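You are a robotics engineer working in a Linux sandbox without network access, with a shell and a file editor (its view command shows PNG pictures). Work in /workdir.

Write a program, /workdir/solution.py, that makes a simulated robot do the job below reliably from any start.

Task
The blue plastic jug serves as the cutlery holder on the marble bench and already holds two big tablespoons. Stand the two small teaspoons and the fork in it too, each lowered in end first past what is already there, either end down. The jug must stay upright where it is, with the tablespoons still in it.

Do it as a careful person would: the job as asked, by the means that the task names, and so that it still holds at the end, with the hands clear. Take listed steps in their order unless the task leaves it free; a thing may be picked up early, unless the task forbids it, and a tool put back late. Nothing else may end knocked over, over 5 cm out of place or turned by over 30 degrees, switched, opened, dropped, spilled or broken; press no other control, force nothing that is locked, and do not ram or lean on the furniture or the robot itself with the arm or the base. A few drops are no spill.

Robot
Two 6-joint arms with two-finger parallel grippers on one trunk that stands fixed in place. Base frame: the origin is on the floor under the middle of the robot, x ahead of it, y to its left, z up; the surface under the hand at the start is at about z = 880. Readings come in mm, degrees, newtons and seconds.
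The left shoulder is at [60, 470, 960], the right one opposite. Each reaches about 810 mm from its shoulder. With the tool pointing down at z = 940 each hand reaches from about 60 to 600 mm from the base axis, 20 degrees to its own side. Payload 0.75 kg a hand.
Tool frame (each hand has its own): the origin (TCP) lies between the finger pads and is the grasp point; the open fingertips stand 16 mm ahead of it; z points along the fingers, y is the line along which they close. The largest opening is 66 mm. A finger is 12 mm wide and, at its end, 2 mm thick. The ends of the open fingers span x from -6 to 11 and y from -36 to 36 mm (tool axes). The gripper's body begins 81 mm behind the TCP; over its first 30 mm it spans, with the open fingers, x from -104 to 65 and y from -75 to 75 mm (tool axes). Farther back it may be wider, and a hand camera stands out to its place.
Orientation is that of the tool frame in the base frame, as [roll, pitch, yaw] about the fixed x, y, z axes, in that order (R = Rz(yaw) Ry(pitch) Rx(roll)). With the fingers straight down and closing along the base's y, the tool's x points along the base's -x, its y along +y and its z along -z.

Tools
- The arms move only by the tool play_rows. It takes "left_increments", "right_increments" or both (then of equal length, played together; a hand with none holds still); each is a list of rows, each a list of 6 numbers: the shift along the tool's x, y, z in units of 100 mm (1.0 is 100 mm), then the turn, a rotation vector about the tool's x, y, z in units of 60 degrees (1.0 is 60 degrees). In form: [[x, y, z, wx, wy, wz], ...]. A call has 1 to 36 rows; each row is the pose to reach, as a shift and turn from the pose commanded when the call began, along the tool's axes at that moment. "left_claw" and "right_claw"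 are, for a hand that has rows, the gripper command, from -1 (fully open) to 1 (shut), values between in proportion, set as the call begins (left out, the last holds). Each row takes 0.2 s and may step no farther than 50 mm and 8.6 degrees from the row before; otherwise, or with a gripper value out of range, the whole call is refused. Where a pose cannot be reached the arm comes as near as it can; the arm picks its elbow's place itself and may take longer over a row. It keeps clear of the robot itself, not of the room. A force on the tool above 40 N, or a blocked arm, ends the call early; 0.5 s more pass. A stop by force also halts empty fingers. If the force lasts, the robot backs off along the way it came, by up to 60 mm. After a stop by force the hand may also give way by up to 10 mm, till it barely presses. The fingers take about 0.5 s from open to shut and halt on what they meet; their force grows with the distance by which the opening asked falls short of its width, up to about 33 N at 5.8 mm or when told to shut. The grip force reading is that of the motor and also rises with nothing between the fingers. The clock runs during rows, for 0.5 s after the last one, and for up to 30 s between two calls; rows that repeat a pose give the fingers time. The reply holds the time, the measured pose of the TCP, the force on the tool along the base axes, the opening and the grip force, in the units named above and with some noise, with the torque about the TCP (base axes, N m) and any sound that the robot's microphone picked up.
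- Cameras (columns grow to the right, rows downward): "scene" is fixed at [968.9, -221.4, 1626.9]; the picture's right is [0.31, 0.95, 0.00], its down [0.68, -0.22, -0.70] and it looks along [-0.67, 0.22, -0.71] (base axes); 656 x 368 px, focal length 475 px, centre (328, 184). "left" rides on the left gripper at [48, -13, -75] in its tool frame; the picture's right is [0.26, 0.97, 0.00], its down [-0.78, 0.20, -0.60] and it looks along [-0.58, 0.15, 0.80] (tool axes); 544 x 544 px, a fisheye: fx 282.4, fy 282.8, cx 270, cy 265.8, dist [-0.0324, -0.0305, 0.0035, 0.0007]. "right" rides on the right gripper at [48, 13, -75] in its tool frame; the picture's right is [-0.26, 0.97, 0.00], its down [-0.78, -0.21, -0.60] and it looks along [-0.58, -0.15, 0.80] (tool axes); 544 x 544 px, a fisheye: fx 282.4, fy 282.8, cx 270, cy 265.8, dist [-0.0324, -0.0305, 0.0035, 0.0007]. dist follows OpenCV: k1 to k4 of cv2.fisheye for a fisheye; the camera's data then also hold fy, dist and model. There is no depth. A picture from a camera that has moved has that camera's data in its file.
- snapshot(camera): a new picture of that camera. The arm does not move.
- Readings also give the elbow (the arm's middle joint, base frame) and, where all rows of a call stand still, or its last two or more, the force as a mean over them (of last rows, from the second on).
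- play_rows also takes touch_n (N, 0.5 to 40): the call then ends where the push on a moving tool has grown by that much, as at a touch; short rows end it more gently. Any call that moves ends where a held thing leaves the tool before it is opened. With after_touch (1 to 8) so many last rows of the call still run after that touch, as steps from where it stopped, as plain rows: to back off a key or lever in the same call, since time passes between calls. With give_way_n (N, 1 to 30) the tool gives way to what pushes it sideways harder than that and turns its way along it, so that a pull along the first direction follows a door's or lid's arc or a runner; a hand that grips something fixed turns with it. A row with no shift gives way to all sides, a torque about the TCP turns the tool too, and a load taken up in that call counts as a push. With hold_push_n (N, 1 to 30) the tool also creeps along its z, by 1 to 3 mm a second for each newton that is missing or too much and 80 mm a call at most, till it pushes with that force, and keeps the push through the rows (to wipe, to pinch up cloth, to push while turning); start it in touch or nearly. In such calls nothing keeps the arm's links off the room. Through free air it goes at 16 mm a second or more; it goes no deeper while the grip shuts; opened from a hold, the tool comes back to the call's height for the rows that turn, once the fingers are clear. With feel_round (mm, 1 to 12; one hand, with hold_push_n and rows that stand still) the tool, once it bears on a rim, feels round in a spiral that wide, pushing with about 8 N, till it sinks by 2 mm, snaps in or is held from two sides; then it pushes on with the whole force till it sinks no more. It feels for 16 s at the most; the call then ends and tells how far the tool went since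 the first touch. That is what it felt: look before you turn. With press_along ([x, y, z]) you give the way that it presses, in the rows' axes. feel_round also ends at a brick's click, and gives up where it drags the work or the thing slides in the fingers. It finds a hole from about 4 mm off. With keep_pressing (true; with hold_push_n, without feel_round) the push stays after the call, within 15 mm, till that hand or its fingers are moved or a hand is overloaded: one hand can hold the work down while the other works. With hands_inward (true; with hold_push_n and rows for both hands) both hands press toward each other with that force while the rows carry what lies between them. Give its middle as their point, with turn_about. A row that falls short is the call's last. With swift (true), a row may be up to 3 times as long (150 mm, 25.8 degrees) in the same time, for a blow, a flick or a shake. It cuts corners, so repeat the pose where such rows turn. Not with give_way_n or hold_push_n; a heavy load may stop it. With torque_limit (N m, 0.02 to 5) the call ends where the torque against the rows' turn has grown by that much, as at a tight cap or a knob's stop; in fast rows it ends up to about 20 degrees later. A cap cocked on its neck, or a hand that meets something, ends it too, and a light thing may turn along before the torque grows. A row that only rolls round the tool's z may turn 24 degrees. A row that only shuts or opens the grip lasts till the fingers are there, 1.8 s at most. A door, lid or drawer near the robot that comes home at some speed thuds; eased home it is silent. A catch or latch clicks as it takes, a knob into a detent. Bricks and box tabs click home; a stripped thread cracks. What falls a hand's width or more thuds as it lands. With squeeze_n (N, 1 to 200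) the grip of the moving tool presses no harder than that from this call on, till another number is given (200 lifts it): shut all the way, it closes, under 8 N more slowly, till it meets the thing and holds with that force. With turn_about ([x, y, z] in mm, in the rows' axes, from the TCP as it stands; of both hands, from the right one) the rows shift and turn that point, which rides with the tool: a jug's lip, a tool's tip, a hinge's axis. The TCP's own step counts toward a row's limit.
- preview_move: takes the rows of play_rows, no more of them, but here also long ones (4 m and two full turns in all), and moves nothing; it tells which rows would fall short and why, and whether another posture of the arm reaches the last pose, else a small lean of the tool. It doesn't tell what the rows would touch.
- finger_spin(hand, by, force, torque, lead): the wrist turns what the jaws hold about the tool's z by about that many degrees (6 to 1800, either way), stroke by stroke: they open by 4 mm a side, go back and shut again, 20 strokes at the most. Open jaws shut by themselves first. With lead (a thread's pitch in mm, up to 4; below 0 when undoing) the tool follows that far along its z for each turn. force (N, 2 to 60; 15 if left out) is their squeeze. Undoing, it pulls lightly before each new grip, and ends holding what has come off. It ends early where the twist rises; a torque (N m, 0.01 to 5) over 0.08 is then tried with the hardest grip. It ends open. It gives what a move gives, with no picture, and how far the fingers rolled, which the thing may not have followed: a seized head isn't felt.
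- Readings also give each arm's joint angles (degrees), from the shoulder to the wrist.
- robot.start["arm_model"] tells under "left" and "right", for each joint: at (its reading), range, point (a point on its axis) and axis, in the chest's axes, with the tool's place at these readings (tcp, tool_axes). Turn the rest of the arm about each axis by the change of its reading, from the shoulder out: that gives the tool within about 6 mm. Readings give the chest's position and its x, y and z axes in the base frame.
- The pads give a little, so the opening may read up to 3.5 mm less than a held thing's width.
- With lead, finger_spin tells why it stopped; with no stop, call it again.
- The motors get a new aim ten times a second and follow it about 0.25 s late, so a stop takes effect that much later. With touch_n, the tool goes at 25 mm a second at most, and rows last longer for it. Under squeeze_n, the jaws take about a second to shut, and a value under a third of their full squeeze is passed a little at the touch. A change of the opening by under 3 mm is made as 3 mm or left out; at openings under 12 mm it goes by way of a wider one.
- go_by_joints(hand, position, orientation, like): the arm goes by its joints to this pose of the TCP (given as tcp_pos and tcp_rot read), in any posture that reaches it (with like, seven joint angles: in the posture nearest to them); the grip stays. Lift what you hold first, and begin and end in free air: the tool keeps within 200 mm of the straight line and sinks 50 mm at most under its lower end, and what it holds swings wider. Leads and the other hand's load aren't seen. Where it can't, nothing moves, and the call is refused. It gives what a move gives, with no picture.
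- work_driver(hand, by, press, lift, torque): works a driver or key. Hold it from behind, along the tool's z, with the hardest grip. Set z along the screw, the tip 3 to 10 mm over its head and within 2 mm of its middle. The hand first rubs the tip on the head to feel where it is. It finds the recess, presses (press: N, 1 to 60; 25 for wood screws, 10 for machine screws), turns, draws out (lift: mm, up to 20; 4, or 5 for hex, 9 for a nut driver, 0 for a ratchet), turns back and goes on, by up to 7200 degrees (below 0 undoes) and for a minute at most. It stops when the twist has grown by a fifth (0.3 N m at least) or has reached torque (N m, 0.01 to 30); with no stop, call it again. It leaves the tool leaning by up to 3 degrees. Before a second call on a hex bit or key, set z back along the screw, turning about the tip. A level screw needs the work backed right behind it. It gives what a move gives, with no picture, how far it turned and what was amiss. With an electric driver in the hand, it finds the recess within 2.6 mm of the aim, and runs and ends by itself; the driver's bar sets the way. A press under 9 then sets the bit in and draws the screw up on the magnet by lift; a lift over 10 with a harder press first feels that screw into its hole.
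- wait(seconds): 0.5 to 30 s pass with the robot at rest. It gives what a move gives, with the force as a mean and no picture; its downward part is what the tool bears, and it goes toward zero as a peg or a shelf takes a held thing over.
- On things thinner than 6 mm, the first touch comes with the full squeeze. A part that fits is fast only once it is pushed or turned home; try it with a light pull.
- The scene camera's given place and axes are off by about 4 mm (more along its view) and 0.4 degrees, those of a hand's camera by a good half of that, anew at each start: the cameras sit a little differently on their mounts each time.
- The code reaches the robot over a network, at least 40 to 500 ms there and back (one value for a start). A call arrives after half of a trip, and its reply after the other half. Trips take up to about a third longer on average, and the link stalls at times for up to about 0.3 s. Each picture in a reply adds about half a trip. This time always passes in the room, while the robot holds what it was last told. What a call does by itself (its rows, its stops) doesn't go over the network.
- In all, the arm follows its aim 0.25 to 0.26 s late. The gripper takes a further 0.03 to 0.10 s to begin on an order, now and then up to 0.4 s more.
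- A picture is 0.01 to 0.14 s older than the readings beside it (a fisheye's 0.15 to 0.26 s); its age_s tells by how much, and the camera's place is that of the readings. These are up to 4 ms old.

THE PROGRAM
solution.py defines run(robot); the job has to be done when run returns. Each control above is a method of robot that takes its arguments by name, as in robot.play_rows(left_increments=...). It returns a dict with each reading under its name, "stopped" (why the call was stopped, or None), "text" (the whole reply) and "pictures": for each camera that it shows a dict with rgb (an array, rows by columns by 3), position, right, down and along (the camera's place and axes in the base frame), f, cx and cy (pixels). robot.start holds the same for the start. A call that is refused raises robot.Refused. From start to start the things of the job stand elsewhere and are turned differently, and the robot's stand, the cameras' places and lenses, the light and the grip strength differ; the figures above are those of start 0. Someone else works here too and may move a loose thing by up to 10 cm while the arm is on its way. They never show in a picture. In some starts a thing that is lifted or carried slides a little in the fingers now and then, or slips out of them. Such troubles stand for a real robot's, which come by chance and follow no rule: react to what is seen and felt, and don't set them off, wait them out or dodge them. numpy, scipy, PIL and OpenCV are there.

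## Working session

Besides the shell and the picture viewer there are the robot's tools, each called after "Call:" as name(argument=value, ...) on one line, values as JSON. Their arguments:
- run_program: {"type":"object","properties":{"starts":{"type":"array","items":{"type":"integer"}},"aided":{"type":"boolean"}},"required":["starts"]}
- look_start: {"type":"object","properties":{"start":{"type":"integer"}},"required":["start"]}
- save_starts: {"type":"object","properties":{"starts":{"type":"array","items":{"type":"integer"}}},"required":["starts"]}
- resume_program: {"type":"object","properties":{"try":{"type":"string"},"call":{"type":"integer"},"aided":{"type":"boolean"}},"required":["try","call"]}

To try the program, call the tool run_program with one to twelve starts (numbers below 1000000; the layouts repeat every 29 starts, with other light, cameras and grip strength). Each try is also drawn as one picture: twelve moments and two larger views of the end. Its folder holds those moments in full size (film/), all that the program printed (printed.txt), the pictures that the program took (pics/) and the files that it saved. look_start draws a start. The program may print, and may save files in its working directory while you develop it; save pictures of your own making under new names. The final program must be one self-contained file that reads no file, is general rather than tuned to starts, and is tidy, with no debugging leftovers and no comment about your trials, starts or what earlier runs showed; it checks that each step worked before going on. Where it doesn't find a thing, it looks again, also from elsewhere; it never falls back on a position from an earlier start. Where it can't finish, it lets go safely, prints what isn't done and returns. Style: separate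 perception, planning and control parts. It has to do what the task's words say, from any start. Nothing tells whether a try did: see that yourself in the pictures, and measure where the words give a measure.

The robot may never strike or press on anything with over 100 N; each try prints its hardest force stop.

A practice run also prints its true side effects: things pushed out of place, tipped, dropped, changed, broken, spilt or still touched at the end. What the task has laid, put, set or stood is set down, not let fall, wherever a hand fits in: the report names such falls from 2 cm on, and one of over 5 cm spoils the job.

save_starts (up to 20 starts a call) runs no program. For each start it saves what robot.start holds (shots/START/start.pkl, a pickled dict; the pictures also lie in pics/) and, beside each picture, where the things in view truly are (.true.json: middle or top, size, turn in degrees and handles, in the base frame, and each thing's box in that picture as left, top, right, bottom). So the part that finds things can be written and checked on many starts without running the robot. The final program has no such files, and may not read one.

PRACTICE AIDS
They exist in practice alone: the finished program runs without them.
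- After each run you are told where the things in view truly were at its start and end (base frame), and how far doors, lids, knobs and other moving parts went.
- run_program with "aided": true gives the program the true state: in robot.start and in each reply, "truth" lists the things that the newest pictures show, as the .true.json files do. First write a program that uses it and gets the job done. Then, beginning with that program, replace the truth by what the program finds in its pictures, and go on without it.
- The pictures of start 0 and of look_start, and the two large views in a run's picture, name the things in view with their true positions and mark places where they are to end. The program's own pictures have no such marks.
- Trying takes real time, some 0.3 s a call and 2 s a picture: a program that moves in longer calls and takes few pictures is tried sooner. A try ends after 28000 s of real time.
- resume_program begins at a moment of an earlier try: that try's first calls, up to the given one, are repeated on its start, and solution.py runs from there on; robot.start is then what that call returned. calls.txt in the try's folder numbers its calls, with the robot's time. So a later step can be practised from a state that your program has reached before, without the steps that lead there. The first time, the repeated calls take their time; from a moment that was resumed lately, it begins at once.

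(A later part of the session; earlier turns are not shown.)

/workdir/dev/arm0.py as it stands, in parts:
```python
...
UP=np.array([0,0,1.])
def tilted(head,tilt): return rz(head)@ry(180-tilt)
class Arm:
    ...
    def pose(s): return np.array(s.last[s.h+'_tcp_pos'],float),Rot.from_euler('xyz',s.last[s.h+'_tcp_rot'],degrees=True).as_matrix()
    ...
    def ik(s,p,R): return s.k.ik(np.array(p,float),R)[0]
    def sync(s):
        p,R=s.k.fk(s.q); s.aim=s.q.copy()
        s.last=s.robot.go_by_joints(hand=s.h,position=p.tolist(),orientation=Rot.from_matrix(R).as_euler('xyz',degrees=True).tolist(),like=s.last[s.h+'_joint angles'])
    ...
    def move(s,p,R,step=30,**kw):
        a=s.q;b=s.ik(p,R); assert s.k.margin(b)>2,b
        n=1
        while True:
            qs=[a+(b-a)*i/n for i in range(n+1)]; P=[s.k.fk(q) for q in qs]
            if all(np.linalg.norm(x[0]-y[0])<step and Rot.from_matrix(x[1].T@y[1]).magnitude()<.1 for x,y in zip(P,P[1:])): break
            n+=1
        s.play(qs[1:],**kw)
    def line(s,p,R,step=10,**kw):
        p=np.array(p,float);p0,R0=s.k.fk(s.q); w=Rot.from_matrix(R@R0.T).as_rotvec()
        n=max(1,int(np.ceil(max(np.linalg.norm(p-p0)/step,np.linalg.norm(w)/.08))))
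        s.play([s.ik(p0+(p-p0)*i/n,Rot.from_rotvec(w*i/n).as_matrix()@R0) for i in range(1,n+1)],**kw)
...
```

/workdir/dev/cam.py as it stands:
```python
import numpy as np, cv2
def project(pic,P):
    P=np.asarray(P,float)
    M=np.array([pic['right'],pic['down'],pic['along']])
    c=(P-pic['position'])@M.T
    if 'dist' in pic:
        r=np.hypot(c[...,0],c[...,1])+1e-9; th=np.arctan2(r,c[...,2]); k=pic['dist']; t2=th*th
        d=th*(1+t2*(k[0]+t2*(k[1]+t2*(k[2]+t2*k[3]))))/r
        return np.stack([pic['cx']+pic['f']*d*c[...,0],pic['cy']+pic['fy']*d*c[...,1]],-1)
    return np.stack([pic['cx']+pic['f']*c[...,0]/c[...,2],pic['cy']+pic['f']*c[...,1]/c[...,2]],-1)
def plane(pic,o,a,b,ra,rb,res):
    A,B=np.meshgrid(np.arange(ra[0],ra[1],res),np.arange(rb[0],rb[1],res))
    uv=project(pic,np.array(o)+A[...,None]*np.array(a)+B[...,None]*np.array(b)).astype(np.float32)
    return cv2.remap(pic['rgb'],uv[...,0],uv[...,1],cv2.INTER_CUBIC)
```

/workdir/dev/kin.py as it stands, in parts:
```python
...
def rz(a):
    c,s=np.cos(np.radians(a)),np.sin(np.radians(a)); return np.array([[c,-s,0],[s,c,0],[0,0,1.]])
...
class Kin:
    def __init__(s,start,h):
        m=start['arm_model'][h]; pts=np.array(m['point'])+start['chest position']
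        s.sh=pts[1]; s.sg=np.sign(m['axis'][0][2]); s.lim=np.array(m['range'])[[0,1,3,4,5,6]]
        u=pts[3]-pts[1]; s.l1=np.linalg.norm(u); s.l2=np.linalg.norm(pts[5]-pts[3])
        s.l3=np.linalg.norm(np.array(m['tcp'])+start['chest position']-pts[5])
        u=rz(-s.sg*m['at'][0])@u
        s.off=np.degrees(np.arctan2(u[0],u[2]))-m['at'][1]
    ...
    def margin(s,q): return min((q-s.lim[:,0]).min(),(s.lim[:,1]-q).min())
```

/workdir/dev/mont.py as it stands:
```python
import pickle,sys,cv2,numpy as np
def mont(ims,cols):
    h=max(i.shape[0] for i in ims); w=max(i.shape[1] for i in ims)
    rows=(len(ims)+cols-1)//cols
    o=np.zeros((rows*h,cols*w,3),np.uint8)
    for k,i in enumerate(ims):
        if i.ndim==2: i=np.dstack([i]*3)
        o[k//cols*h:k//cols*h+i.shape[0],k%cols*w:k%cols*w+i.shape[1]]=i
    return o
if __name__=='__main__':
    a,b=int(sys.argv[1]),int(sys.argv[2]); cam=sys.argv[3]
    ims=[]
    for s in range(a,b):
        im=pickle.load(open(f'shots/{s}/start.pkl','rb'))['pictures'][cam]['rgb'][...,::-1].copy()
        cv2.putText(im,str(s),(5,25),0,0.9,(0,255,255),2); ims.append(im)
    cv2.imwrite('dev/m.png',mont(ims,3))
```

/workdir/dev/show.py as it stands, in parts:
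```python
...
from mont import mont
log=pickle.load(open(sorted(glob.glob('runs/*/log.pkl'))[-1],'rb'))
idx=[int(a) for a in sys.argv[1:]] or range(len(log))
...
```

View /workdir/dev/m.png

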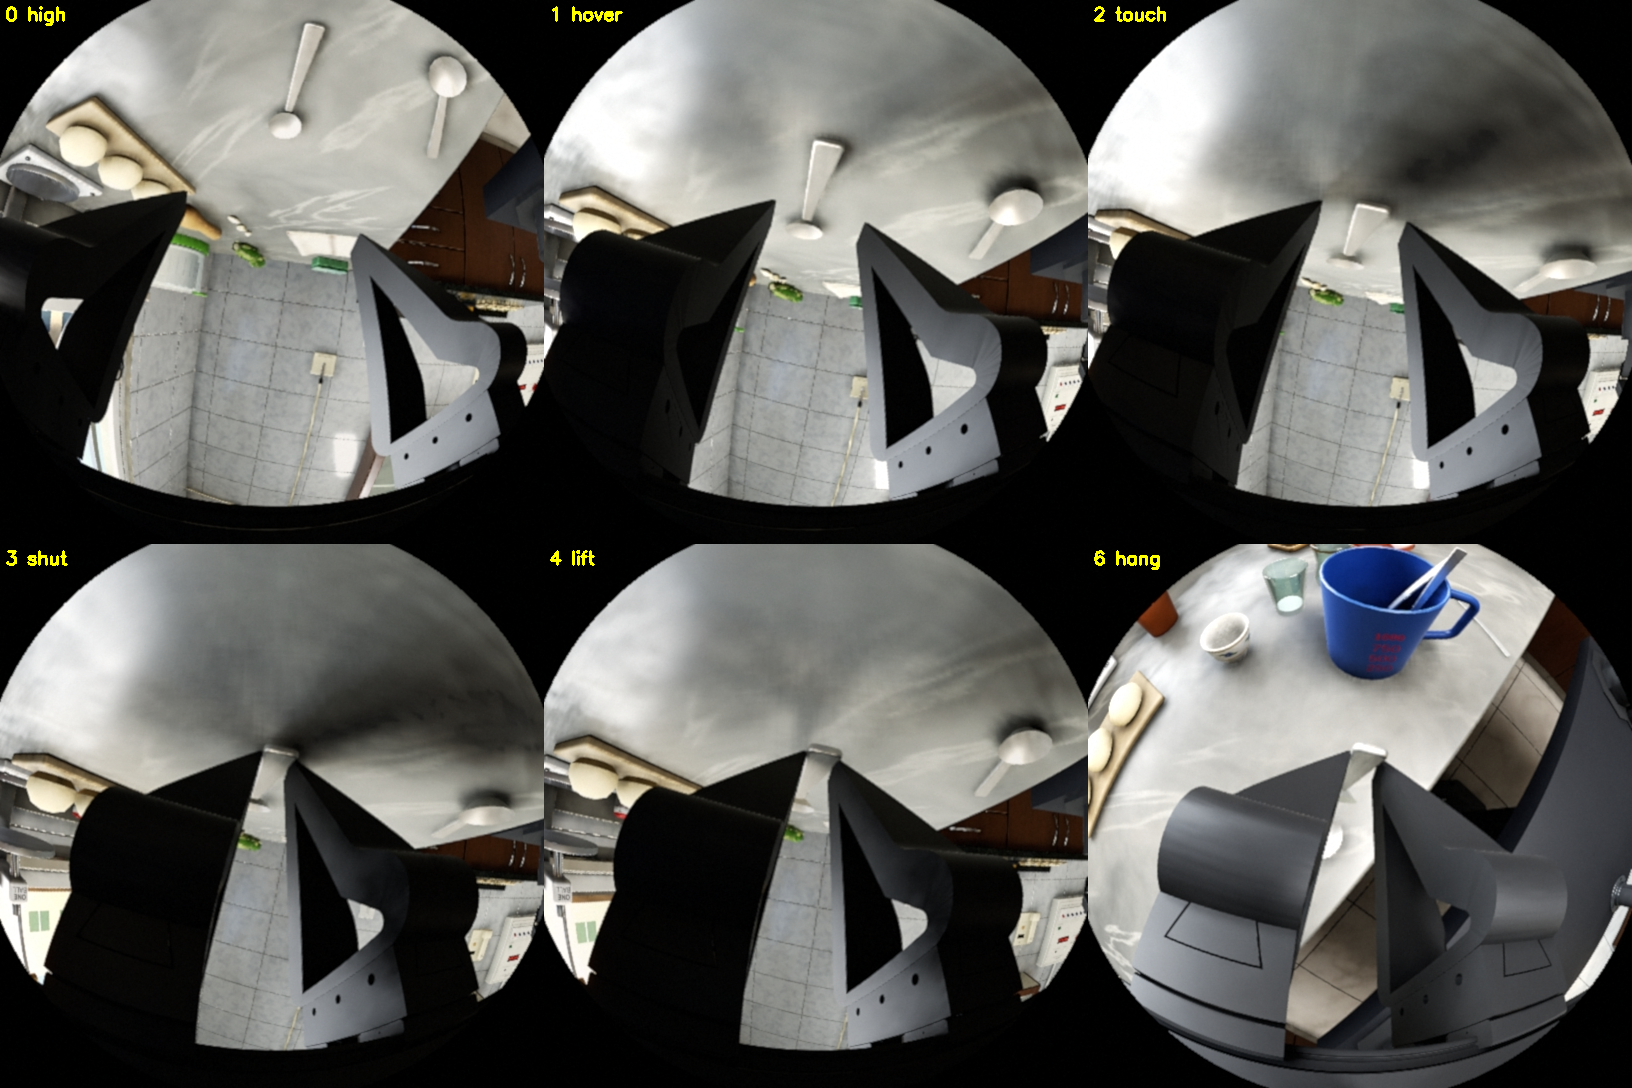

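```bash
cd /workdir; sed -i 's/^        s.rep()$/        if VERB: s.rep()/' dev/arm0.py; cat dev/kin.py dev/arm0.py > solution.py; cat >> solution.py <<'E'
VERB=False
def run(robot):
    A={h:Arm(robot,h) for h in('left','right')}; log=[]
    def snap(c,tag,**kw):
        r=robot.snapshot(camera=c); log.append(dict(tag=tag,cam=c,pic=r['pictures'][c],pose=A[c].pose if c in A else None,q=A[c].q if c in A else None,truth=r.get('truth'),**kw))
    T=robot.start['truth']
    for h,s in(('left',1),('right',-1)):
        a=A[h]; a.sync(); p=a.pose[0]
        a.line([p[0],p[1],max(p[2],1100)],tilted(0,0),step=25)
        a.move([300,s*480,1120],tilted(0,0))
    snap('scene','park')
    for h,s in(('left',1),('right',-1)):
        a=A[h]
        a.move([390,s*330,1110],tilted(0,0)); snap(h,'survey')
        a.move([480,s*200,1110],tilted(0,10)); snap(h,'survey')
        for t in T:
            if t['name'] in('teaspoon','fork') and t['centre'][1]*s>0:
                c=np.r_[t['centre'][:2],880]; hd=t['yaw']+90; n=t['size'][1]
                a.move(c+[0,0,210],tilted(0,0))
                J=[x for x in T if x['name']=='measuring jug']
                near=not J or np.linalg.norm(c[:2]-J[0]['centre'][:2])<200
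                if not near: a.line(c+[10,0,90],tilted(0,0),step=25); snap(h,'top',piece=t); a.line(c+[0,0,210],tilted(0,0),step=25)
                else: snap(h,'top',piece=t)
                g=c-rz(hd)[:,0]*(n/2-20); R=tilted(hd,45); tip=R@[6,0,16]
                b=g-rz(hd)[:,0]*120
                sol=[a.k.ik(g-tip+UP*z,R) for z in(210,30)]
                if J and np.linalg.norm(b[:2]-J[0]['centre'][:2])>190 and not near and all(x and a.k.margin(x[0])>6 and x[0][4]>10 for x in sol):
                    a.move(g-tip+UP*210,R)
                    a.line(g-tip+UP*120-rz(hd)[:,0]*15,R,step=20); snap(h,'high',piece=t)
                    a.line(g-tip+UP*70,R,step=20); snap(h,'mid',piece=t)
                    if b[0]<480: a.line(g-tip+UP*30,R,step=10); snap(h,'low',piece=t)
                    a.line(g-tip+UP*210,R,step=25)
        a.move([300,s*480,1120],tilted(0,0))
    pickle.dump(log,open('log.pkl','wb'))
E
```

```text
(no output)
```

Call:
run_program(starts=[0,2], aided=true)

```text
start 0: the program ran to its end; ended at 61 s after 35 calls; force stops 0; side effects: none; picture: runs/008_start0/film.png
truly, at the start (base frame, mm): teaspoon middle [385.0, 223.0, 883.0], turned -17.0 degrees; teaspoon middle [501.0, 239.0, 883.0], turned -164.0 degrees; fork middle [479.0, -293.0, 884.0], turned -13.0 degrees; measuring jug middle [530.0, 74.0, 945.0], turned -88.0 degrees; tablespoon middle [533.0, 58.0, 971.0], turned -98.0 degrees; tablespoon middle [542.0, 72.0, 964.0], turned -167.0 degrees; tea glass middle [680.0, 0.0, 924.0], turned 90.0 degrees; coffee cup middle [680.0, 180.0, 906.0], turned 90.0 degrees; arak glass middle [680.0, 80.0, 921.0], turned 90.0 degrees; dough ball middle [670.0, 325.0, 909.0], turned 90.0 degrees
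truly, at the end (base frame, mm): teaspoon middle [385.0, 223.0, 883.0], turned -17.0 degrees; teaspoon middle [501.0, 239.0, 883.0], turned -164.0 degrees; fork middle [479.0, -293.0, 884.0], turned -13.0 degrees; pomegranate half middle [623.0, -515.0, 916.0], turned 90.0 degrees; lemon half middle [623.0, -420.0, 911.0], turned 90.0 degrees; dough cloth middle [419.0, 792.0, 883.0], its own corners [[328.0, 871.0, 881.0], [328.0, 864.0, 883.0], [333.0, 864.0, 884.0], [339.0, 868.0, 886.0]], 27% lying open; orange half middle [623.0, -325.0, 915.0], turned 90.0 degrees; garlic clove middle [601.0, 647.0, 886.0], turned 154.0 degrees; dough ball middle [670.0, 475.0, 909.0], turned 90.0 degrees; dough ball middle [670.0, 400.0, 909.0], turned 90.0 degrees; fruit board middle [670.0, -420.0, 888.0], turned -90.0 degrees; garlic clove middle [602.0, 698.0, 886.0], turned 122.0 degrees

start 2: the program ran to its end; ended at 60 s after 37 calls; force stops 0; side effects: none; picture: runs/008_start2/film.png
truly, at the start (base frame, mm): teaspoon middle [336.0, 291.0, 883.0], turned -121.0 degrees; teaspoon middle [520.0, 314.0, 883.0], turned -155.0 degrees; fork middle [352.0, -281.0, 884.0], turned 141.0 degrees; tablespoon middle [452.0, 110.0, 971.0], turned 91.0 degrees; tablespoon middle [445.0, 95.0, 964.0], turned 22.0 degrees; measuring jug middle [458.0, 94.0, 945.0], turned 100.0 degrees; coffee cup middle [577.0, 180.0, 906.0], turned 90.0 degrees; arak glass middle [577.0, 80.0, 921.0], turned 90.0 degrees; tea glass middle [577.0, 0.0, 924.0], turned 90.0 degrees; clay dish middle [597.0, -138.0, 899.0], turned 90.0 degrees; dough ball middle [670.0, 325.0, 909.0], turned 90.0 degrees
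truly, at the end (base frame, mm): teaspoon middle [336.0, 291.0, 883.0], turned -121.0 degrees; jug top [462.0, 70.0, 884.0], turned 100.0 degrees; teaspoon middle [520.0, 314.0, 883.0], turned -155.0 degrees; fork middle [352.0, -281.0, 884.0], turned 141.0 degrees; pomegranate half middle [623.0, -515.0, 916.0], turned 90.0 degrees; lemon half middle [623.0, -420.0, 911.0], turned 90.0 degrees; orange half middle [623.0, -325.0, 915.0], turned 90.0 degrees; dough ball middle [670.0, 475.0, 909.0], turned 90.0 degrees; dough ball middle [670.0, 400.0, 909.0], turned 90.0 degrees; fruit board middle [670.0, -420.0, 888.0], turned -90.0 degrees; tablespoon middle [452.0, 110.0, 971.0], turned 91.0 degrees
```

```bash
cd /workdir; python3 - <<'E'
import pickle,sys,cv2,numpy as np,glob
sys.path.insert(0,'dev')
from mont import mont
from cam import *
from kin import rz
ims=[]
for d in ('runs/008_start0','runs/008_start2'):
  for r in pickle.load(open(d+'/log.pkl','rb')):
    if r['tag']=='top':
        t=r['piece'];R=rz(t['yaw']+90)
        im=plane(r['pic'],np.r_[t['centre'][:2],884],R[:,0],R[:,1],(-120,120),(-30,30),0.25)[...,::-1].copy()
        for v in range(-120,120,10):
            x=int((v+120)/.25); im[:8,x]=(0,0,255)
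            if v%20==0: cv2.putText(im,str(v),(x-10,20),0,.4,(0,0,255))
        cv2.putText(im,str(round(r['pic']['position'][2]-880)),(5,230),0,.5,(0,0,255))
        ims.append(im)
cv2.imwrite('dev/m.png',mont(ims,2))
E
```

```text
(no output)
```

View /workdir/dev/m.png

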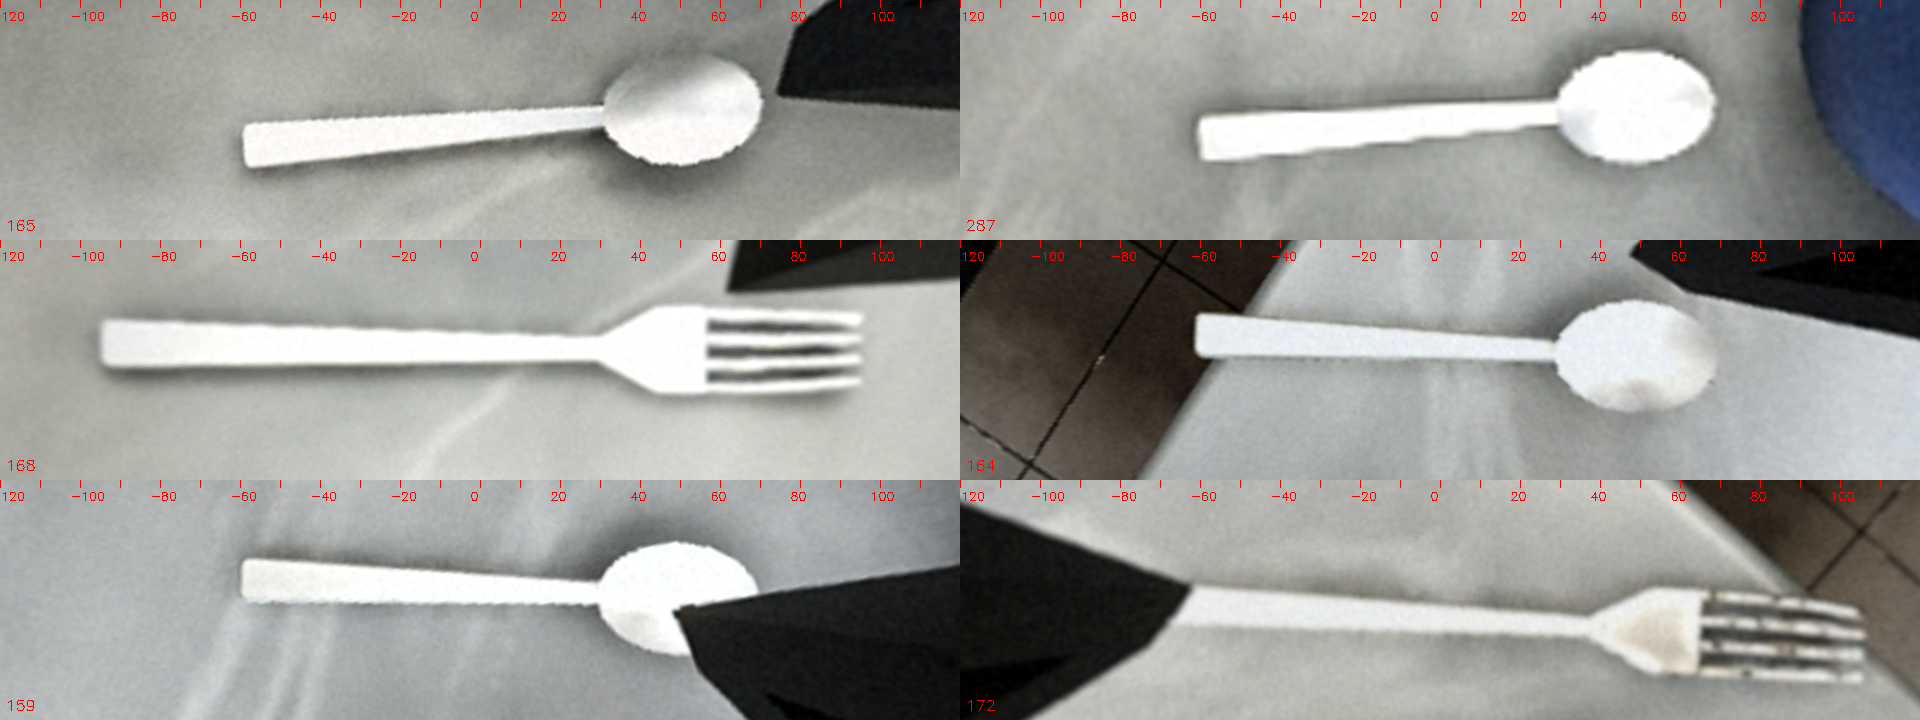

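Call:
run_program(starts=[7,14,15,17,21,23,25,38], aided=true)

```text
start 7: the program crashed; ended at 33 s after 24 calls; force stops 0; side effects: none; picture: runs/009_start7/film.png
truly, at the start (base frame, mm): teaspoon middle [475.0, 261.0, 883.0], turned -25.0 degrees; teaspoon middle [454.0, 362.0, 883.0], turned 80.0 degrees; fork middle [508.0, -187.0, 884.0], turned -170.0 degrees; tablespoon middle [418.0, 43.0, 971.0], turned -87.0 degrees; measuring jug middle [411.0, 58.0, 945.0], turned -77.0 degrees; tablespoon middle [424.0, 58.0, 964.0], turned -156.0 degrees; coffee cup middle [623.0, 180.0, 906.0], turned 90.0 degrees; tea glass middle [623.0, 0.0, 924.0], turned 90.0 degrees; arak glass middle [623.0, 80.0, 921.0], turned 90.0 degrees; dough ball middle [720.0, 325.0, 909.0], turned 90.0 degrees; dough ball middle [720.0, 400.0, 909.0], turned 90.0 degrees; dough board middle [720.0, 400.0, 886.0], turned -90.0 degrees; clay dish middle [643.0, -138.0, 899.0], turned 90.0 degrees; dough ball middle [720.0, 475.0, 909.0], turned 90.0 degrees
truly, at the end (base frame, mm): teaspoon middle [475.0, 261.0, 883.0], turned -25.0 degrees; jug top [406.0, 82.0, 884.0], turned -77.0 degrees; teaspoon middle [454.0, 362.0, 883.0], turned 80.0 degrees; fork middle [508.0, -187.0, 884.0], turned -170.0 degrees; clay dish middle [643.0, -138.0, 899.0], turned 90.0 degrees; orange half middle [673.0, -325.0, 915.0], turned 90.0 degrees; tablespoon middle [418.0, 43.0, 971.0], turned -87.0 degrees; tea glass middle [623.0, 0.0, 924.0], turned 90.0 degrees; measuring jug middle [411.0, 58.0, 945.0], turned -77.0 degrees; tablespoon middle [424.0, 58.0, 964.0], turned -156.0 degrees; lemon half middle [673.0, -420.0, 911.0], turned 90.0 degrees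; walnut middle [783.0, -172.0, 900.0], turned 130.0 degrees; orange half middle [767.0, -325.0, 915.0], turned 90.0 degrees; arak glass middle [623.0, 80.0, 921.0], turned 90.0 degrees; walnut middle [783.0, -120.0, 900.0], turned 110.0 degrees; walnut tray middle [783.0, -120.0, 888.0], turned -90.0 degrees
Traceback (most recent call last):
  File "solution.py", line 106, in run
    a.move(c+[0,0,210],tilted(0,0))
    ~~~~~~^^^^^^^^^^^^^^^^^^^^^^^^^
  File "solution.py", line 75, in move
    a=s.q;b=s.ik(p,R); assert s.k.margin(b)>2,b
            ~~~~^^^^^
  File "solution.py", line 43, in ik
    def ik(s,p,R): return s.k.ik(np.array(p,float),R)[0]
                          ~~~~~~~~~~~~~~~~~~~~~~~~~~~^^^
IndexError: list index out of range

start 14: the program crashed; ended at 23 s after 15 calls; force stops 0; side effects: none; picture: runs/009_start14/film.png
truly, at the start (base frame, mm): teaspoon middle [417.0, 223.0, 883.0], turned -29.0 degrees; teaspoon middle [514.0, 193.0, 883.0], turned 161.0 degrees; fork middle [451.0, -264.0, 884.0], turned 162.0 degrees; tablespoon middle [408.0, -36.0, 971.0], turned 171.0 degrees; tablespoon middle [422.0, -44.0, 964.0], turned 102.0 degrees; measuring jug middle [424.0, -32.0, 945.0], turned -179.0 degrees; tea glass middle [632.0, -50.0, 924.0], turned 90.0 degrees; coffee cup middle [632.0, 130.0, 906.0], turned 90.0 degrees; arak glass middle [632.0, 30.0, 921.0], turned 90.0 degrees; clay dish middle [652.0, -188.0, 899.0], turned 90.0 degrees; dough ball middle [620.0, 275.0, 909.0], turned 90.0 degrees; orange half middle [573.0, -375.0, 915.0], turned 90.0 degrees
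truly, at the end (base frame, mm): teaspoon middle [417.0, 223.0, 883.0], turned -29.0 degrees; jug top [449.0, -32.0, 884.0], turned -179.0 degrees; teaspoon middle [514.0, 193.0, 883.0], turned 161.0 degrees; fork middle [451.0, -264.0, 884.0], turned 162.0 degrees; dough ball middle [620.0, 275.0, 909.0], turned 90.0 degrees; measuring jug middle [424.0, -32.0, 945.0], turned -179.0 degrees; tablespoon middle [408.0, -36.0, 971.0], turned 171.0 degrees; coffee cup middle [632.0, 130.0, 906.0], turned 90.0 degrees; dough ball middle [620.0, 350.0, 909.0], turned 90.0 degrees; tablespoon middle [422.0, -44.0, 964.0], turned 102.0 degrees; dough board middle [620.0, 350.0, 886.0], turned -90.0 degrees; arak glass middle [632.0, 30.0, 921.0], turned 90.0 degrees; lemon half middle [573.0, -470.0, 911.0], turned 90.0 degrees; pomegranate half middle [573.0, -565.0, 916.0], turned 90.0 degrees; coffee bean beaker middle [720.0, 149.0, 923.0], turned -90.0 degrees; orange half middle [573.0, -375.0, 915.0], turned 90.0 degrees
Traceback (most recent call last):
  File "solution.py", line 106, in run
    a.move(c+[0,0,210],tilted(0,0))
    ~~~~~~^^^^^^^^^^^^^^^^^^^^^^^^^
  File "solution.py", line 75, in move
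    a=s.q;b=s.ik(p,R); assert s.k.margin(b)>2,b
            ~~~~^^^^^
  File "solution.py", line 43, in ik
    def ik(s,p,R): return s.k.ik(np.array(p,float),R)[0]
                          ~~~~~~~~~~~~~~~~~~~~~~~~~~~^^^
IndexError: list index out of range

start 15: the program ran to its end; ended at 69 s after 45 calls; force stops 0; side effects: none; picture: runs/009_start15/film.png
truly, at the start (base frame, mm): teaspoon middle [407.0, 312.0, 883.0], turned 174.0 degrees; jug top [409.0, 17.0, 884.0], turned -44.0 degrees; teaspoon middle [520.0, 288.0, 883.0], turned -24.0 degrees; fork middle [392.0, -231.0, 884.0], turned -47.0 degrees; measuring jug middle [427.0, 0.0, 945.0], turned -44.0 degrees; tablespoon middle [441.0, -9.0, 971.0], turned -54.0 degrees; tablespoon middle [437.0, 6.0, 964.0], turned -123.0 degrees; coffee cup middle [604.0, 180.0, 906.0], turned 90.0 degrees; tea glass middle [604.0, 0.0, 924.0], turned 90.0 degrees; dough ball middle [670.0, 325.0, 909.0], turned 90.0 degrees; arak glass middle [604.0, 80.0, 921.0], turned 90.0 degrees; dough ball middle [670.0, 400.0, 909.0], turned 90.0 degrees; dough board middle [670.0, 400.0, 886.0], turned -90.0 degrees; clay dish middle [624.0, -138.0, 899.0], turned 90.0 degrees; dough ball middle [670.0, 475.0, 909.0], turned 90.0 degrees
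truly, at the end (base frame, mm): teaspoon middle [407.0, 312.0, 883.0], turned 174.0 degrees; jug top [409.0, 17.0, 884.0], turned -44.0 degrees; teaspoon middle [520.0, 288.0, 883.0], turned -24.0 degrees; fork middle [392.0, -231.0, 884.0], turned -47.0 degrees; pomegranate half middle [623.0, -515.0, 916.0], turned 90.0 degrees; lemon half middle [623.0, -420.0, 911.0], turned 90.0 degrees; dough cloth middle [419.0, 792.0, 883.0], its own corners [[328.0, 871.0, 881.0], [328.0, 864.0, 883.0], [333.0, 864.0, 884.0], [339.0, 868.0, 886.0]], 27% lying open; orange half middle [623.0, -325.0, 915.0], turned 90.0 degrees; garlic clove middle [601.0, 647.0, 886.0], turned 154.0 degrees; dough ball middle [670.0, 475.0, 909.0], turned 90.0 degrees; dough ball middle [670.0, 400.0, 909.0], turned 90.0 degrees; garlic clove middle [602.0, 698.0, 886.0], turned 122.0 degrees; fruit board middle [670.0, -420.0, 888.0], turned -90.0 degrees; dough board middle [670.0, 400.0, 886.0], turned -90.0 degrees

start 17: the program crashed; ended at 5 s after 4 calls; force stops 0; side effects: spoon is still touched; picture: runs/009_start17/film.png
truly, at the start (base frame, mm): teaspoon middle [285.0, 339.0, 883.0], turned 103.0 degrees; jug top [332.0, 40.0, 884.0], turned -174.0 degrees; teaspoon middle [461.0, 298.0, 883.0], turned -95.0 degrees; fork middle [312.0, -279.0, 884.0], turned 91.0 degrees; tablespoon middle [295.0, 34.0, 969.0], turned 177.0 degrees; measuring jug middle [308.0, 38.0, 945.0], turned -174.0 degrees; tablespoon middle [308.0, 25.0, 963.0], turned 100.0 degrees; tea glass middle [556.0, 0.0, 924.0], turned 90.0 degrees; arak glass middle [556.0, 80.0, 921.0], turned 90.0 degrees; clay dish middle [576.0, -138.0, 899.0], turned 90.0 degrees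; coffee cup middle [556.0, 180.0, 906.0], turned 90.0 degrees; dough ball middle [620.0, 325.0, 909.0], turned 90.0 degrees; dough ball middle [620.0, 400.0, 909.0], turned 90.0 degrees; dough board middle [620.0, 400.0, 886.0], turned -90.0 degrees; dough ball middle [620.0, 475.0, 909.0], turned 90.0 degrees
truly, at the end (base frame, mm): teaspoon middle [285.0, 339.0, 883.0], turned 103.0 degrees; jug top [332.0, 40.0, 884.0], turned -174.0 degrees; teaspoon middle [461.0, 298.0, 883.0], turned -95.0 degrees; fork middle [312.0, -279.0, 884.0], turned 91.0 degrees; tablespoon middle [296.0, 35.0, 968.0], turned 175.0 degrees; measuring jug middle [307.0, 38.0, 945.0], turned -174.0 degrees; tablespoon middle [310.0, 25.0, 963.0], turned 96.0 degrees; tea glass middle [556.0, 0.0, 924.0], turned 90.0 degrees; arak glass middle [556.0, 80.0, 921.0], turned 90.0 degrees; clay dish middle [576.0, -138.0, 899.0], turned 90.0 degrees; coffee cup middle [556.0, 180.0, 906.0], turned 90.0 degrees; dough ball middle [620.0, 475.0, 909.0], turned 90.0 degrees; dough ball middle [620.0, 400.0, 909.0], turned 90.0 degrees; dough cloth middle [369.0, 792.0, 883.0], its own corners [[278.0, 871.0, 881.0], [278.0, 864.0, 883.0], [283.0, 864.0, 884.0], [289.0, 868.0, 886.0]], 27% lying open; dough board middle [620.0, 400.0, 886.0], turned -90.0 degrees; dough ball middle [620.0, 325.0, 909.0], turned 90.0 degrees
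Traceback (most recent call last):
  File "solution.py", line 96, in run
    a.line([p[0],p[1],max(p[2],1100)],tilted(0,0),step=25)
    ~~~~~~^^^^^^^^^^^^^^^^^^^^^^^^^^^^^^^^^^^^^^^^^^^^^^^^
  File "solution.py", line 85, in line
    s.play([s.ik(p0+(p-p0)*i/n,Rot.from_rotvec(w*i/n).as_matrix()@R0) for i in range(1,n+1)],**kw)
            ~~~~^^^^^^^^^^^^^^^^^^^^^^^^^^^^^^^^^^^^^^^^^^^^^^^^^^^^^
  File "solution.py", line 43, in ik
    def ik(s,p,R): return s.k.ik(np.array(p,float),R)[0]
                          ~~~~~~~~~~~~~~~~~~~~~~~~~~~^^^
IndexError: list index out of range

start 21: the program crashed; ended at 5 s after 4 calls; force stops 0; side effects: none; picture: runs/009_start21/film.png
truly, at the start (base frame, mm): teaspoon middle [297.0, 239.0, 883.0], turned -5.0 degrees; teaspoon middle [408.0, 297.0, 883.0], turned 162.0 degrees; fork middle [328.0, -157.0, 884.0], turned -5.0 degrees; tablespoon middle [371.0, 58.0, 964.0], turned -1.0 degrees; measuring jug middle [382.0, 53.0, 945.0], turned 77.0 degrees; tablespoon middle [383.0, 70.0, 971.0], turned 68.0 degrees; tea glass middle [590.0, 53.0, 924.0], turned 90.0 degrees; clay dish middle [610.0, -85.0, 899.0], turned 90.0 degrees; arak glass middle [590.0, 133.0, 921.0], turned 90.0 degrees; coffee cup middle [590.0, 233.0, 906.0], turned 90.0 degrees; dough ball middle [620.0, 325.0, 909.0], turned 90.0 degrees; dough ball middle [620.0, 400.0, 909.0], turned 90.0 degrees; dough board middle [620.0, 400.0, 886.0], turned -90.0 degrees; dough ball middle [620.0, 475.0, 909.0], turned 90.0 degrees; orange half middle [573.0, -325.0, 915.0], turned 90.0 degrees
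truly, at the end (base frame, mm): teaspoon middle [297.0, 239.0, 883.0], turned -5.0 degrees; teaspoon middle [408.0, 297.0, 883.0], turned 162.0 degrees; fork middle [328.0, -157.0, 884.0], turned -5.0 degrees; tablespoon middle [371.0, 58.0, 964.0], turned -1.0 degrees; measuring jug middle [382.0, 53.0, 945.0], turned 77.0 degrees; tablespoon middle [383.0, 70.0, 971.0], turned 68.0 degrees; tea glass middle [590.0, 53.0, 924.0], turned 90.0 degrees; clay dish middle [610.0, -85.0, 899.0], turned 90.0 degrees; arak glass middle [590.0, 133.0, 921.0], turned 90.0 degrees; dough ball middle [620.0, 475.0, 909.0], turned 90.0 degrees; dough ball middle [620.0, 400.0, 909.0], turned 90.0 degrees; dough cloth middle [369.0, 792.0, 883.0], its own corners [[278.0, 871.0, 881.0], [278.0, 864.0, 883.0], [283.0, 864.0, 884.0], [289.0, 868.0, 886.0]], 27% lying open; dough board middle [620.0, 400.0, 886.0], turned -90.0 degrees; dough ball middle [620.0, 325.0, 909.0], turned 90.0 degrees; wooden pestle middle [623.0, 656.0, 899.0], turned -166.0 degrees; coffee cup middle [590.0, 233.0, 906.0], turned 90.0 degrees
Traceback (most recent call last):
  File "solution.py", line 96, in run
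    a.line([p[0],p[1],max(p[2],1100)],tilted(0,0),step=25)
    ~~~~~~^^^^^^^^^^^^^^^^^^^^^^^^^^^^^^^^^^^^^^^^^^^^^^^^
  File "solution.py", line 85, in line
    s.play([s.ik(p0+(p-p0)*i/n,Rot.from_rotvec(w*i/n).as_matrix()@R0) for i in range(1,n+1)],**kw)
            ~~~~^^^^^^^^^^^^^^^^^^^^^^^^^^^^^^^^^^^^^^^^^^^^^^^^^^^^^
  File "solution.py", line 43, in ik
    def ik(s,p,R): return s.k.ik(np.array(p,float),R)[0]
                          ~~~~~~~~~~~~~~~~~~~~~~~~~~~^^^
IndexError: list index out of range

start 23: the program crashed; ended at 32 s after 22 calls; force stops 0; side effects: none; picture: runs/009_start23/film.png
truly, at the start (base frame, mm): teaspoon middle [393.0, 289.0, 883.0], turned -9.0 degrees; teaspoon middle [462.0, 163.0, 883.0], turned 90.0 degrees; fork middle [543.0, -182.0, 884.0], turned 22.0 degrees; tablespoon middle [428.0, 26.0, 964.0], turned 39.0 degrees; tablespoon middle [430.0, 42.0, 971.0], turned 108.0 degrees; measuring jug middle [440.0, 29.0, 945.0], turned 117.0 degrees; tea glass middle [690.0, -21.0, 924.0], turned 90.0 degrees
truly, at the end (base frame, mm): teaspoon middle [393.0, 289.0, 883.0], turned -9.0 degrees; teaspoon middle [462.0, 163.0, 883.0], turned 90.0 degrees; fork middle [543.0, -182.0, 884.0], turned 22.0 degrees; measuring jug middle [440.0, 29.0, 945.0], turned 117.0 degrees; tablespoon middle [428.0, 26.0, 964.0], turned 39.0 degrees; tablespoon middle [430.0, 42.0, 971.0], turned 108.0 degrees; clay dish middle [710.0, -159.0, 899.0], turned 90.0 degrees; orange half middle [673.0, -375.0, 915.0], turned 90.0 degrees; tea glass middle [690.0, -21.0, 924.0], turned 90.0 degrees; lemon half middle [673.0, -470.0, 911.0], turned 90.0 degrees; arak glass middle [690.0, 59.0, 921.0], turned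 90.0 degrees; orange half middle [767.0, -375.0, 915.0], turned 90.0 degrees; dough cloth middle [468.0, 742.0, 883.0], its own corners [[378.0, 821.0, 881.0], [378.0, 814.0, 883.0], [383.0, 815.0, 884.0], [389.0, 818.0, 886.0]], 27% lying open; fruit board middle [720.0, -470.0, 888.0], turned -90.0 degrees; walnut middle [850.0, -193.0, 900.0], turned 130.0 degrees; walnut middle [850.0, -141.0, 900.0], turned 110.0 degrees
Traceback (most recent call last):
  File "solution.py", line 106, in run
    a.move(c+[0,0,210],tilted(0,0))
    ~~~~~~^^^^^^^^^^^^^^^^^^^^^^^^^
  File "solution.py", line 75, in move
    a=s.q;b=s.ik(p,R); assert s.k.margin(b)>2,b
            ~~~~^^^^^
  File "solution.py", line 43, in ik
    def ik(s,p,R): return s.k.ik(np.array(p,float),R)[0]
                          ~~~~~~~~~~~~~~~~~~~~~~~~~~~^^^
IndexError: list index out of range

start 25: the program crashed; ended at 40 s after 24 calls; force stops 0; side effects: none; picture: runs/009_start25/film.png
truly, at the start (base frame, mm): teaspoon middle [283.0, 165.0, 883.0], turned 152.0 degrees; teaspoon middle [479.0, 147.0, 883.0], turned 88.0 degrees; fork middle [362.0, -196.0, 884.0], turned -53.0 degrees; tablespoon middle [448.0, 21.0, 971.0], turned 166.0 degrees; tablespoon middle [461.0, 11.0, 964.0], turned 97.0 degrees; measuring jug middle [465.0, 22.0, 945.0], turned 175.0 degrees; tea glass middle [613.0, -50.0, 924.0], turned 90.0 degrees; coffee cup middle [613.0, 130.0, 906.0], turned 90.0 degrees; arak glass middle [613.0, 30.0, 921.0], turned 90.0 degrees; clay dish middle [633.0, -188.0, 899.0], turned 90.0 degrees; dough ball middle [620.0, 275.0, 909.0], turned 90.0 degrees; orange half middle [573.0, -375.0, 915.0], turned 90.0 degrees
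truly, at the end (base frame, mm): teaspoon middle [283.0, 165.0, 883.0], turned 152.0 degrees; jug top [489.0, 20.0, 884.0], turned 175.0 degrees; teaspoon middle [479.0, 147.0, 883.0], turned 88.0 degrees; fork middle [362.0, -196.0, 884.0], turned -53.0 degrees; tablespoon middle [448.0, 21.0, 971.0], turned 166.0 degrees; measuring jug middle [465.0, 22.0, 945.0], turned 175.0 degrees; tablespoon middle [461.0, 11.0, 964.0], turned 97.0 degrees; lemon half middle [573.0, -470.0, 911.0], turned 90.0 degrees; pomegranate half middle [573.0, -565.0, 916.0], turned 90.0 degrees; orange half middle [573.0, -375.0, 915.0], turned 90.0 degrees; coffee cup middle [613.0, 130.0, 906.0], turned 90.0 degrees; fruit board middle [620.0, -470.0, 888.0], turned -90.0 degrees; arak glass middle [613.0, 30.0, 921.0], turned 90.0 degrees; lemon half middle [667.0, -470.0, 911.0], turned 90.0 degrees; pomegranate half middle [667.0, -565.0, 916.0], turned 90.0 degrees; orange half middle [667.0, -375.0, 915.0], turned 90.0 degrees
Traceback (most recent call last):
  File "solution.py", line 106, in run
    a.move(c+[0,0,210],tilted(0,0))
    ~~~~~~^^^^^^^^^^^^^^^^^^^^^^^^^
  File "solution.py", line 75, in move
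    a=s.q;b=s.ik(p,R); assert s.k.margin(b)>2,b
            ~~~~^^^^^
  File "solution.py", line 43, in ik
    def ik(s,p,R): return s.k.ik(np.array(p,float),R)[0]
                          ~~~~~~~~~~~~~~~~~~~~~~~~~~~^^^
IndexError: list index out of range

start 38: the program crashed; ended at 6 s after 4 calls; force stops 0; side effects: none; picture: runs/009_start38/film.png
truly, at the start (base frame, mm): teaspoon middle [397.0, 311.0, 883.0], turned -46.0 degrees; teaspoon middle [481.0, 402.0, 883.0], turned 83.0 degrees; fork middle [522.0, -82.0, 884.0], turned -135.0 degrees; tablespoon middle [427.0, 149.0, 971.0], turned 173.0 degrees; tablespoon middle [441.0, 141.0, 964.0], turned 104.0 degrees; measuring jug middle [443.0, 153.0, 945.0], turned -177.0 degrees; coffee cup middle [690.0, 259.0, 906.0], turned 90.0 degrees; dough ball middle [720.0, 375.0, 909.0], turned 90.0 degrees; dough ball middle [720.0, 450.0, 909.0], turned 90.0 degrees; dough board middle [720.0, 450.0, 886.0], turned -90.0 degrees; dough ball middle [720.0, 525.0, 909.0], turned 90.0 degrees; arak glass middle [690.0, 159.0, 921.0], turned 90.0 degrees; tea glass middle [690.0, 79.0, 924.0], turned 90.0 degrees
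truly, at the end (base frame, mm): teaspoon middle [397.0, 311.0, 883.0], turned -46.0 degrees; teaspoon middle [481.0, 402.0, 883.0], turned 83.0 degrees; fork middle [522.0, -82.0, 884.0], turned -135.0 degrees; tablespoon middle [427.0, 149.0, 971.0], turned 173.0 degrees; tablespoon middle [441.0, 141.0, 964.0], turned 104.0 degrees; measuring jug middle [443.0, 153.0, 945.0], turned -177.0 degrees; tea glass middle [690.0, 79.0, 924.0], turned 90.0 degrees
Traceback (most recent call last):
  File "solution.py", line 96, in run
    a.line([p[0],p[1],max(p[2],1100)],tilted(0,0),step=25)
    ~~~~~~^^^^^^^^^^^^^^^^^^^^^^^^^^^^^^^^^^^^^^^^^^^^^^^^
  File "solution.py", line 85, in line
    s.play([s.ik(p0+(p-p0)*i/n,Rot.from_rotvec(w*i/n).as_matrix()@R0) for i in range(1,n+1)],**kw)
            ~~~~^^^^^^^^^^^^^^^^^^^^^^^^^^^^^^^^^^^^^^^^^^^^^^^^^^^^^
  File "solution.py", line 43, in ik
    def ik(s,p,R): return s.k.ik(np.array(p,float),R)[0]
                          ~~~~~~~~~~~~~~~~~~~~~~~~~~~^^^
IndexError: list index out of range
```

```bash
cd /workdir; python3 - <<'E'
import json,pickle,numpy as np,glob
for s in range(29):
    T={}
    for c in('scene','left','right'):
        for x in json.load(open(f'shots/{s}/pics/000_{c}.true.json'))['things']: T[x['name']+str(x.get('centre'))]=x
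    st=pickle.load(open(f'shots/{s}/start.pkl','rb'))
    J=[x for x in T.values() if x['name']=='measuring jug']
    ts=[x['centre']+x['foot_top_z'][1:] for x in T.values() if x['name']=='tablespoon']
    j=None
    if J: a=np.radians(J[0]['yaw']); j=np.round(np.array(J[0]['centre'][:2])-24.5*np.array([np.cos(a),np.sin(a)]))
    rel=[[round((t[0]-j[0])*np.cos(a)+(t[1]-j[1])*np.sin(a)),round(-(t[0]-j[0])*np.sin(a)+(t[1]-j[1])*np.cos(a)),int(t[3])] for t in ts] if J else None
    I=lambda v:[int(x) for x in v]
    print(s,I(st['left_tcp_pos']),I(st['right_tcp_pos']),round(st['left_joint angles'][3]),round(st['right_joint angles'][3]),j,rel)
E
```

```text
0 [300, 187, 1105] [286, -44, 1069] 77 48 [529.  98.] [[40, 3, 1061], [26, 12, 1045]]
1 [314, 277, 1134] [395, -469, 1036] 82 99 [502.  73.] [[41, 3, 1061], [28, 12, 1045]]
2 [307, 176, 1070] [287, -41, 1069] 81 46 [462.  70.] [[41, 3, 1061], [28, 12, 1045]]
3 [269, 230, 1147] [288, -27, 1068] 79 39 [360. 115.] [[26, 12, 1045], [40, 3, 1061]]
4 [324, 264, 1121] [283, -59, 1068] 82 55 [367.  45.] [[41, 3, 1061], [27, 12, 1045]]
5 [371, 356, 1071] [289, -26, 1067] 94 38 [302. 122.] [[41, 3, 1061], [27, 12, 1045]]
6 [309, 282, 1134] [396, -469, 1036] 84 99 [401.  86.] [[26, 13, 1045], [40, 3, 1061]]
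7 [370, 309, 1071] [288, -25, 1068] 90 37 [405.  82.] [[41, 4, 1061], [28, 13, 1045]]
8 [349, 231, 1070] [283, -61, 1069] 84 56 [407.  21.] [[27, 13, 1045], [41, 4, 1061]]
9 [315, 275, 1148] [395, -470, 1036] 78 99 [467. 154.] [[40, 3, 1061], [27, 12, 1045]]
10 [354, 222, 1070] [281, -70, 1100] 81 50 [470.  41.] [[41, 4, 1061], [28, 13, 1045]]
11 [294, 196, 1100] [278, -81, 1069] 81 63 [457.  81.] [[42, 3, 1061], [28, 13, 1045]]
12 [381, 348, 1070] [289, -17, 1068] 91 31 [414.  99.] [[41, 3, 1061], [28, 12, 1045]]
13 [398, 345, 1095] [281, -68, 1069] 82 59 [439.  97.] [[40, 4, 1061], [27, 12, 1045]]
14 [268, 110, 1121] [268, -110, 1091] 60 68 [448. -32.] [[40, 3, 1061], [26, 12, 1045]]
15 [362, 294, 1091] [285, -52, 1068] 86 52 [409.  17.] [[41, 4, 1061], [28, 12, 1045]]
16 [308, 173, 1069] [284, -56, 1068] 81 54 [325.  -2.] [[27, 13, 1045], [40, 4, 1061]]
17 [301, 291, 1144] [289, -11, 1068] 84 26 [332.  41.] [[38, 3, 1059], [26, 13, 1044]]
18 [393, 396, 1070] [395, -470, 1037] 92 99 [363.  81.] [[41, 3, 1061], [28, 12, 1045]]
19 [323, 266, 1111] [396, -470, 1036] 85 99 [456. 125.] [[41, 3, 1061], [28, 12, 1045]]
20 [403, 419, 1092] [395, -471, 1036] 86 99 None None
21 [301, 290, 1146] [289, -18, 1068] 83 32 [376.  29.] [[27, 11, 1045], [42, 2, 1061]]
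22 [309, 282, 1168] [283, -61, 1095] 75 47 [415.  69.] [[41, 4, 1061], [27, 12, 1045]]
23 [290, 203, 1110] [284, -57, 1069] 81 54 [451.   7.] [[27, 12, 1045], [41, 3, 1061]]
24 [299, 292, 1145] [289, -7, 1068] 84 21 [455.  84.] [[27, 13, 1045], [40, 4, 1061]]
25 [265, 116, 1070] [276, -86, 1069] 75 65 [489.  20.] [[41, 3, 1061], [27, 11, 1045]]
26 [331, 347, 1130] [289, -19, 1069] 88 33 [363. 201.] [[41, 4, 1061], [27, 12, 1045]]
27 [347, 233, 1070] [286, -41, 1068] 84 47 [358.  15.] [[27, 12, 1045], [41, 4, 1061]]
28 [402, 304, 1070] [289, -11, 1069] 82 26 [372.  69.] [[40, 3, 1061], [26, 12, 1045]]
```

```bash
cd /workdir; python3 - <<'E'
import pickle,sys,cv2,numpy as np,glob
sys.path.insert(0,'dev')
from mont import mont
from cam import *
from kin import rz
ims=[]
for d in ('runs/008_start0','runs/008_start2','runs/009_start15'):
  log=pickle.load(open(d+'/log.pkl','rb'))
  T=[t for t in log[0]['truth'] if t['name'] in('teaspoon','fork')]
  for r in [r for r in log if r['tag'] in('survey','park')][:4]:
        if len(ims)%3==2 and r['cam']=='left': continue
        im=plane(r['pic'],np.r_[0,0,884],[0,1,0],[1,0,0],(-500,600),(180,760),1.7)[...,::-1].copy()
        for t in T:
            for s in(-1,1):
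                p=np.array(t['centre'])+s*rz(t['yaw']+90)[:,0]*t['size'][1]/2
                cv2.circle(im,(int((p[1]+500)/1.7),int((p[0]-180)/1.7)),2,(0,0,255),-1)
        ims.append(im)
cv2.imwrite('dev/m.png',mont(ims,3))
E
```

```text
(no output)
```

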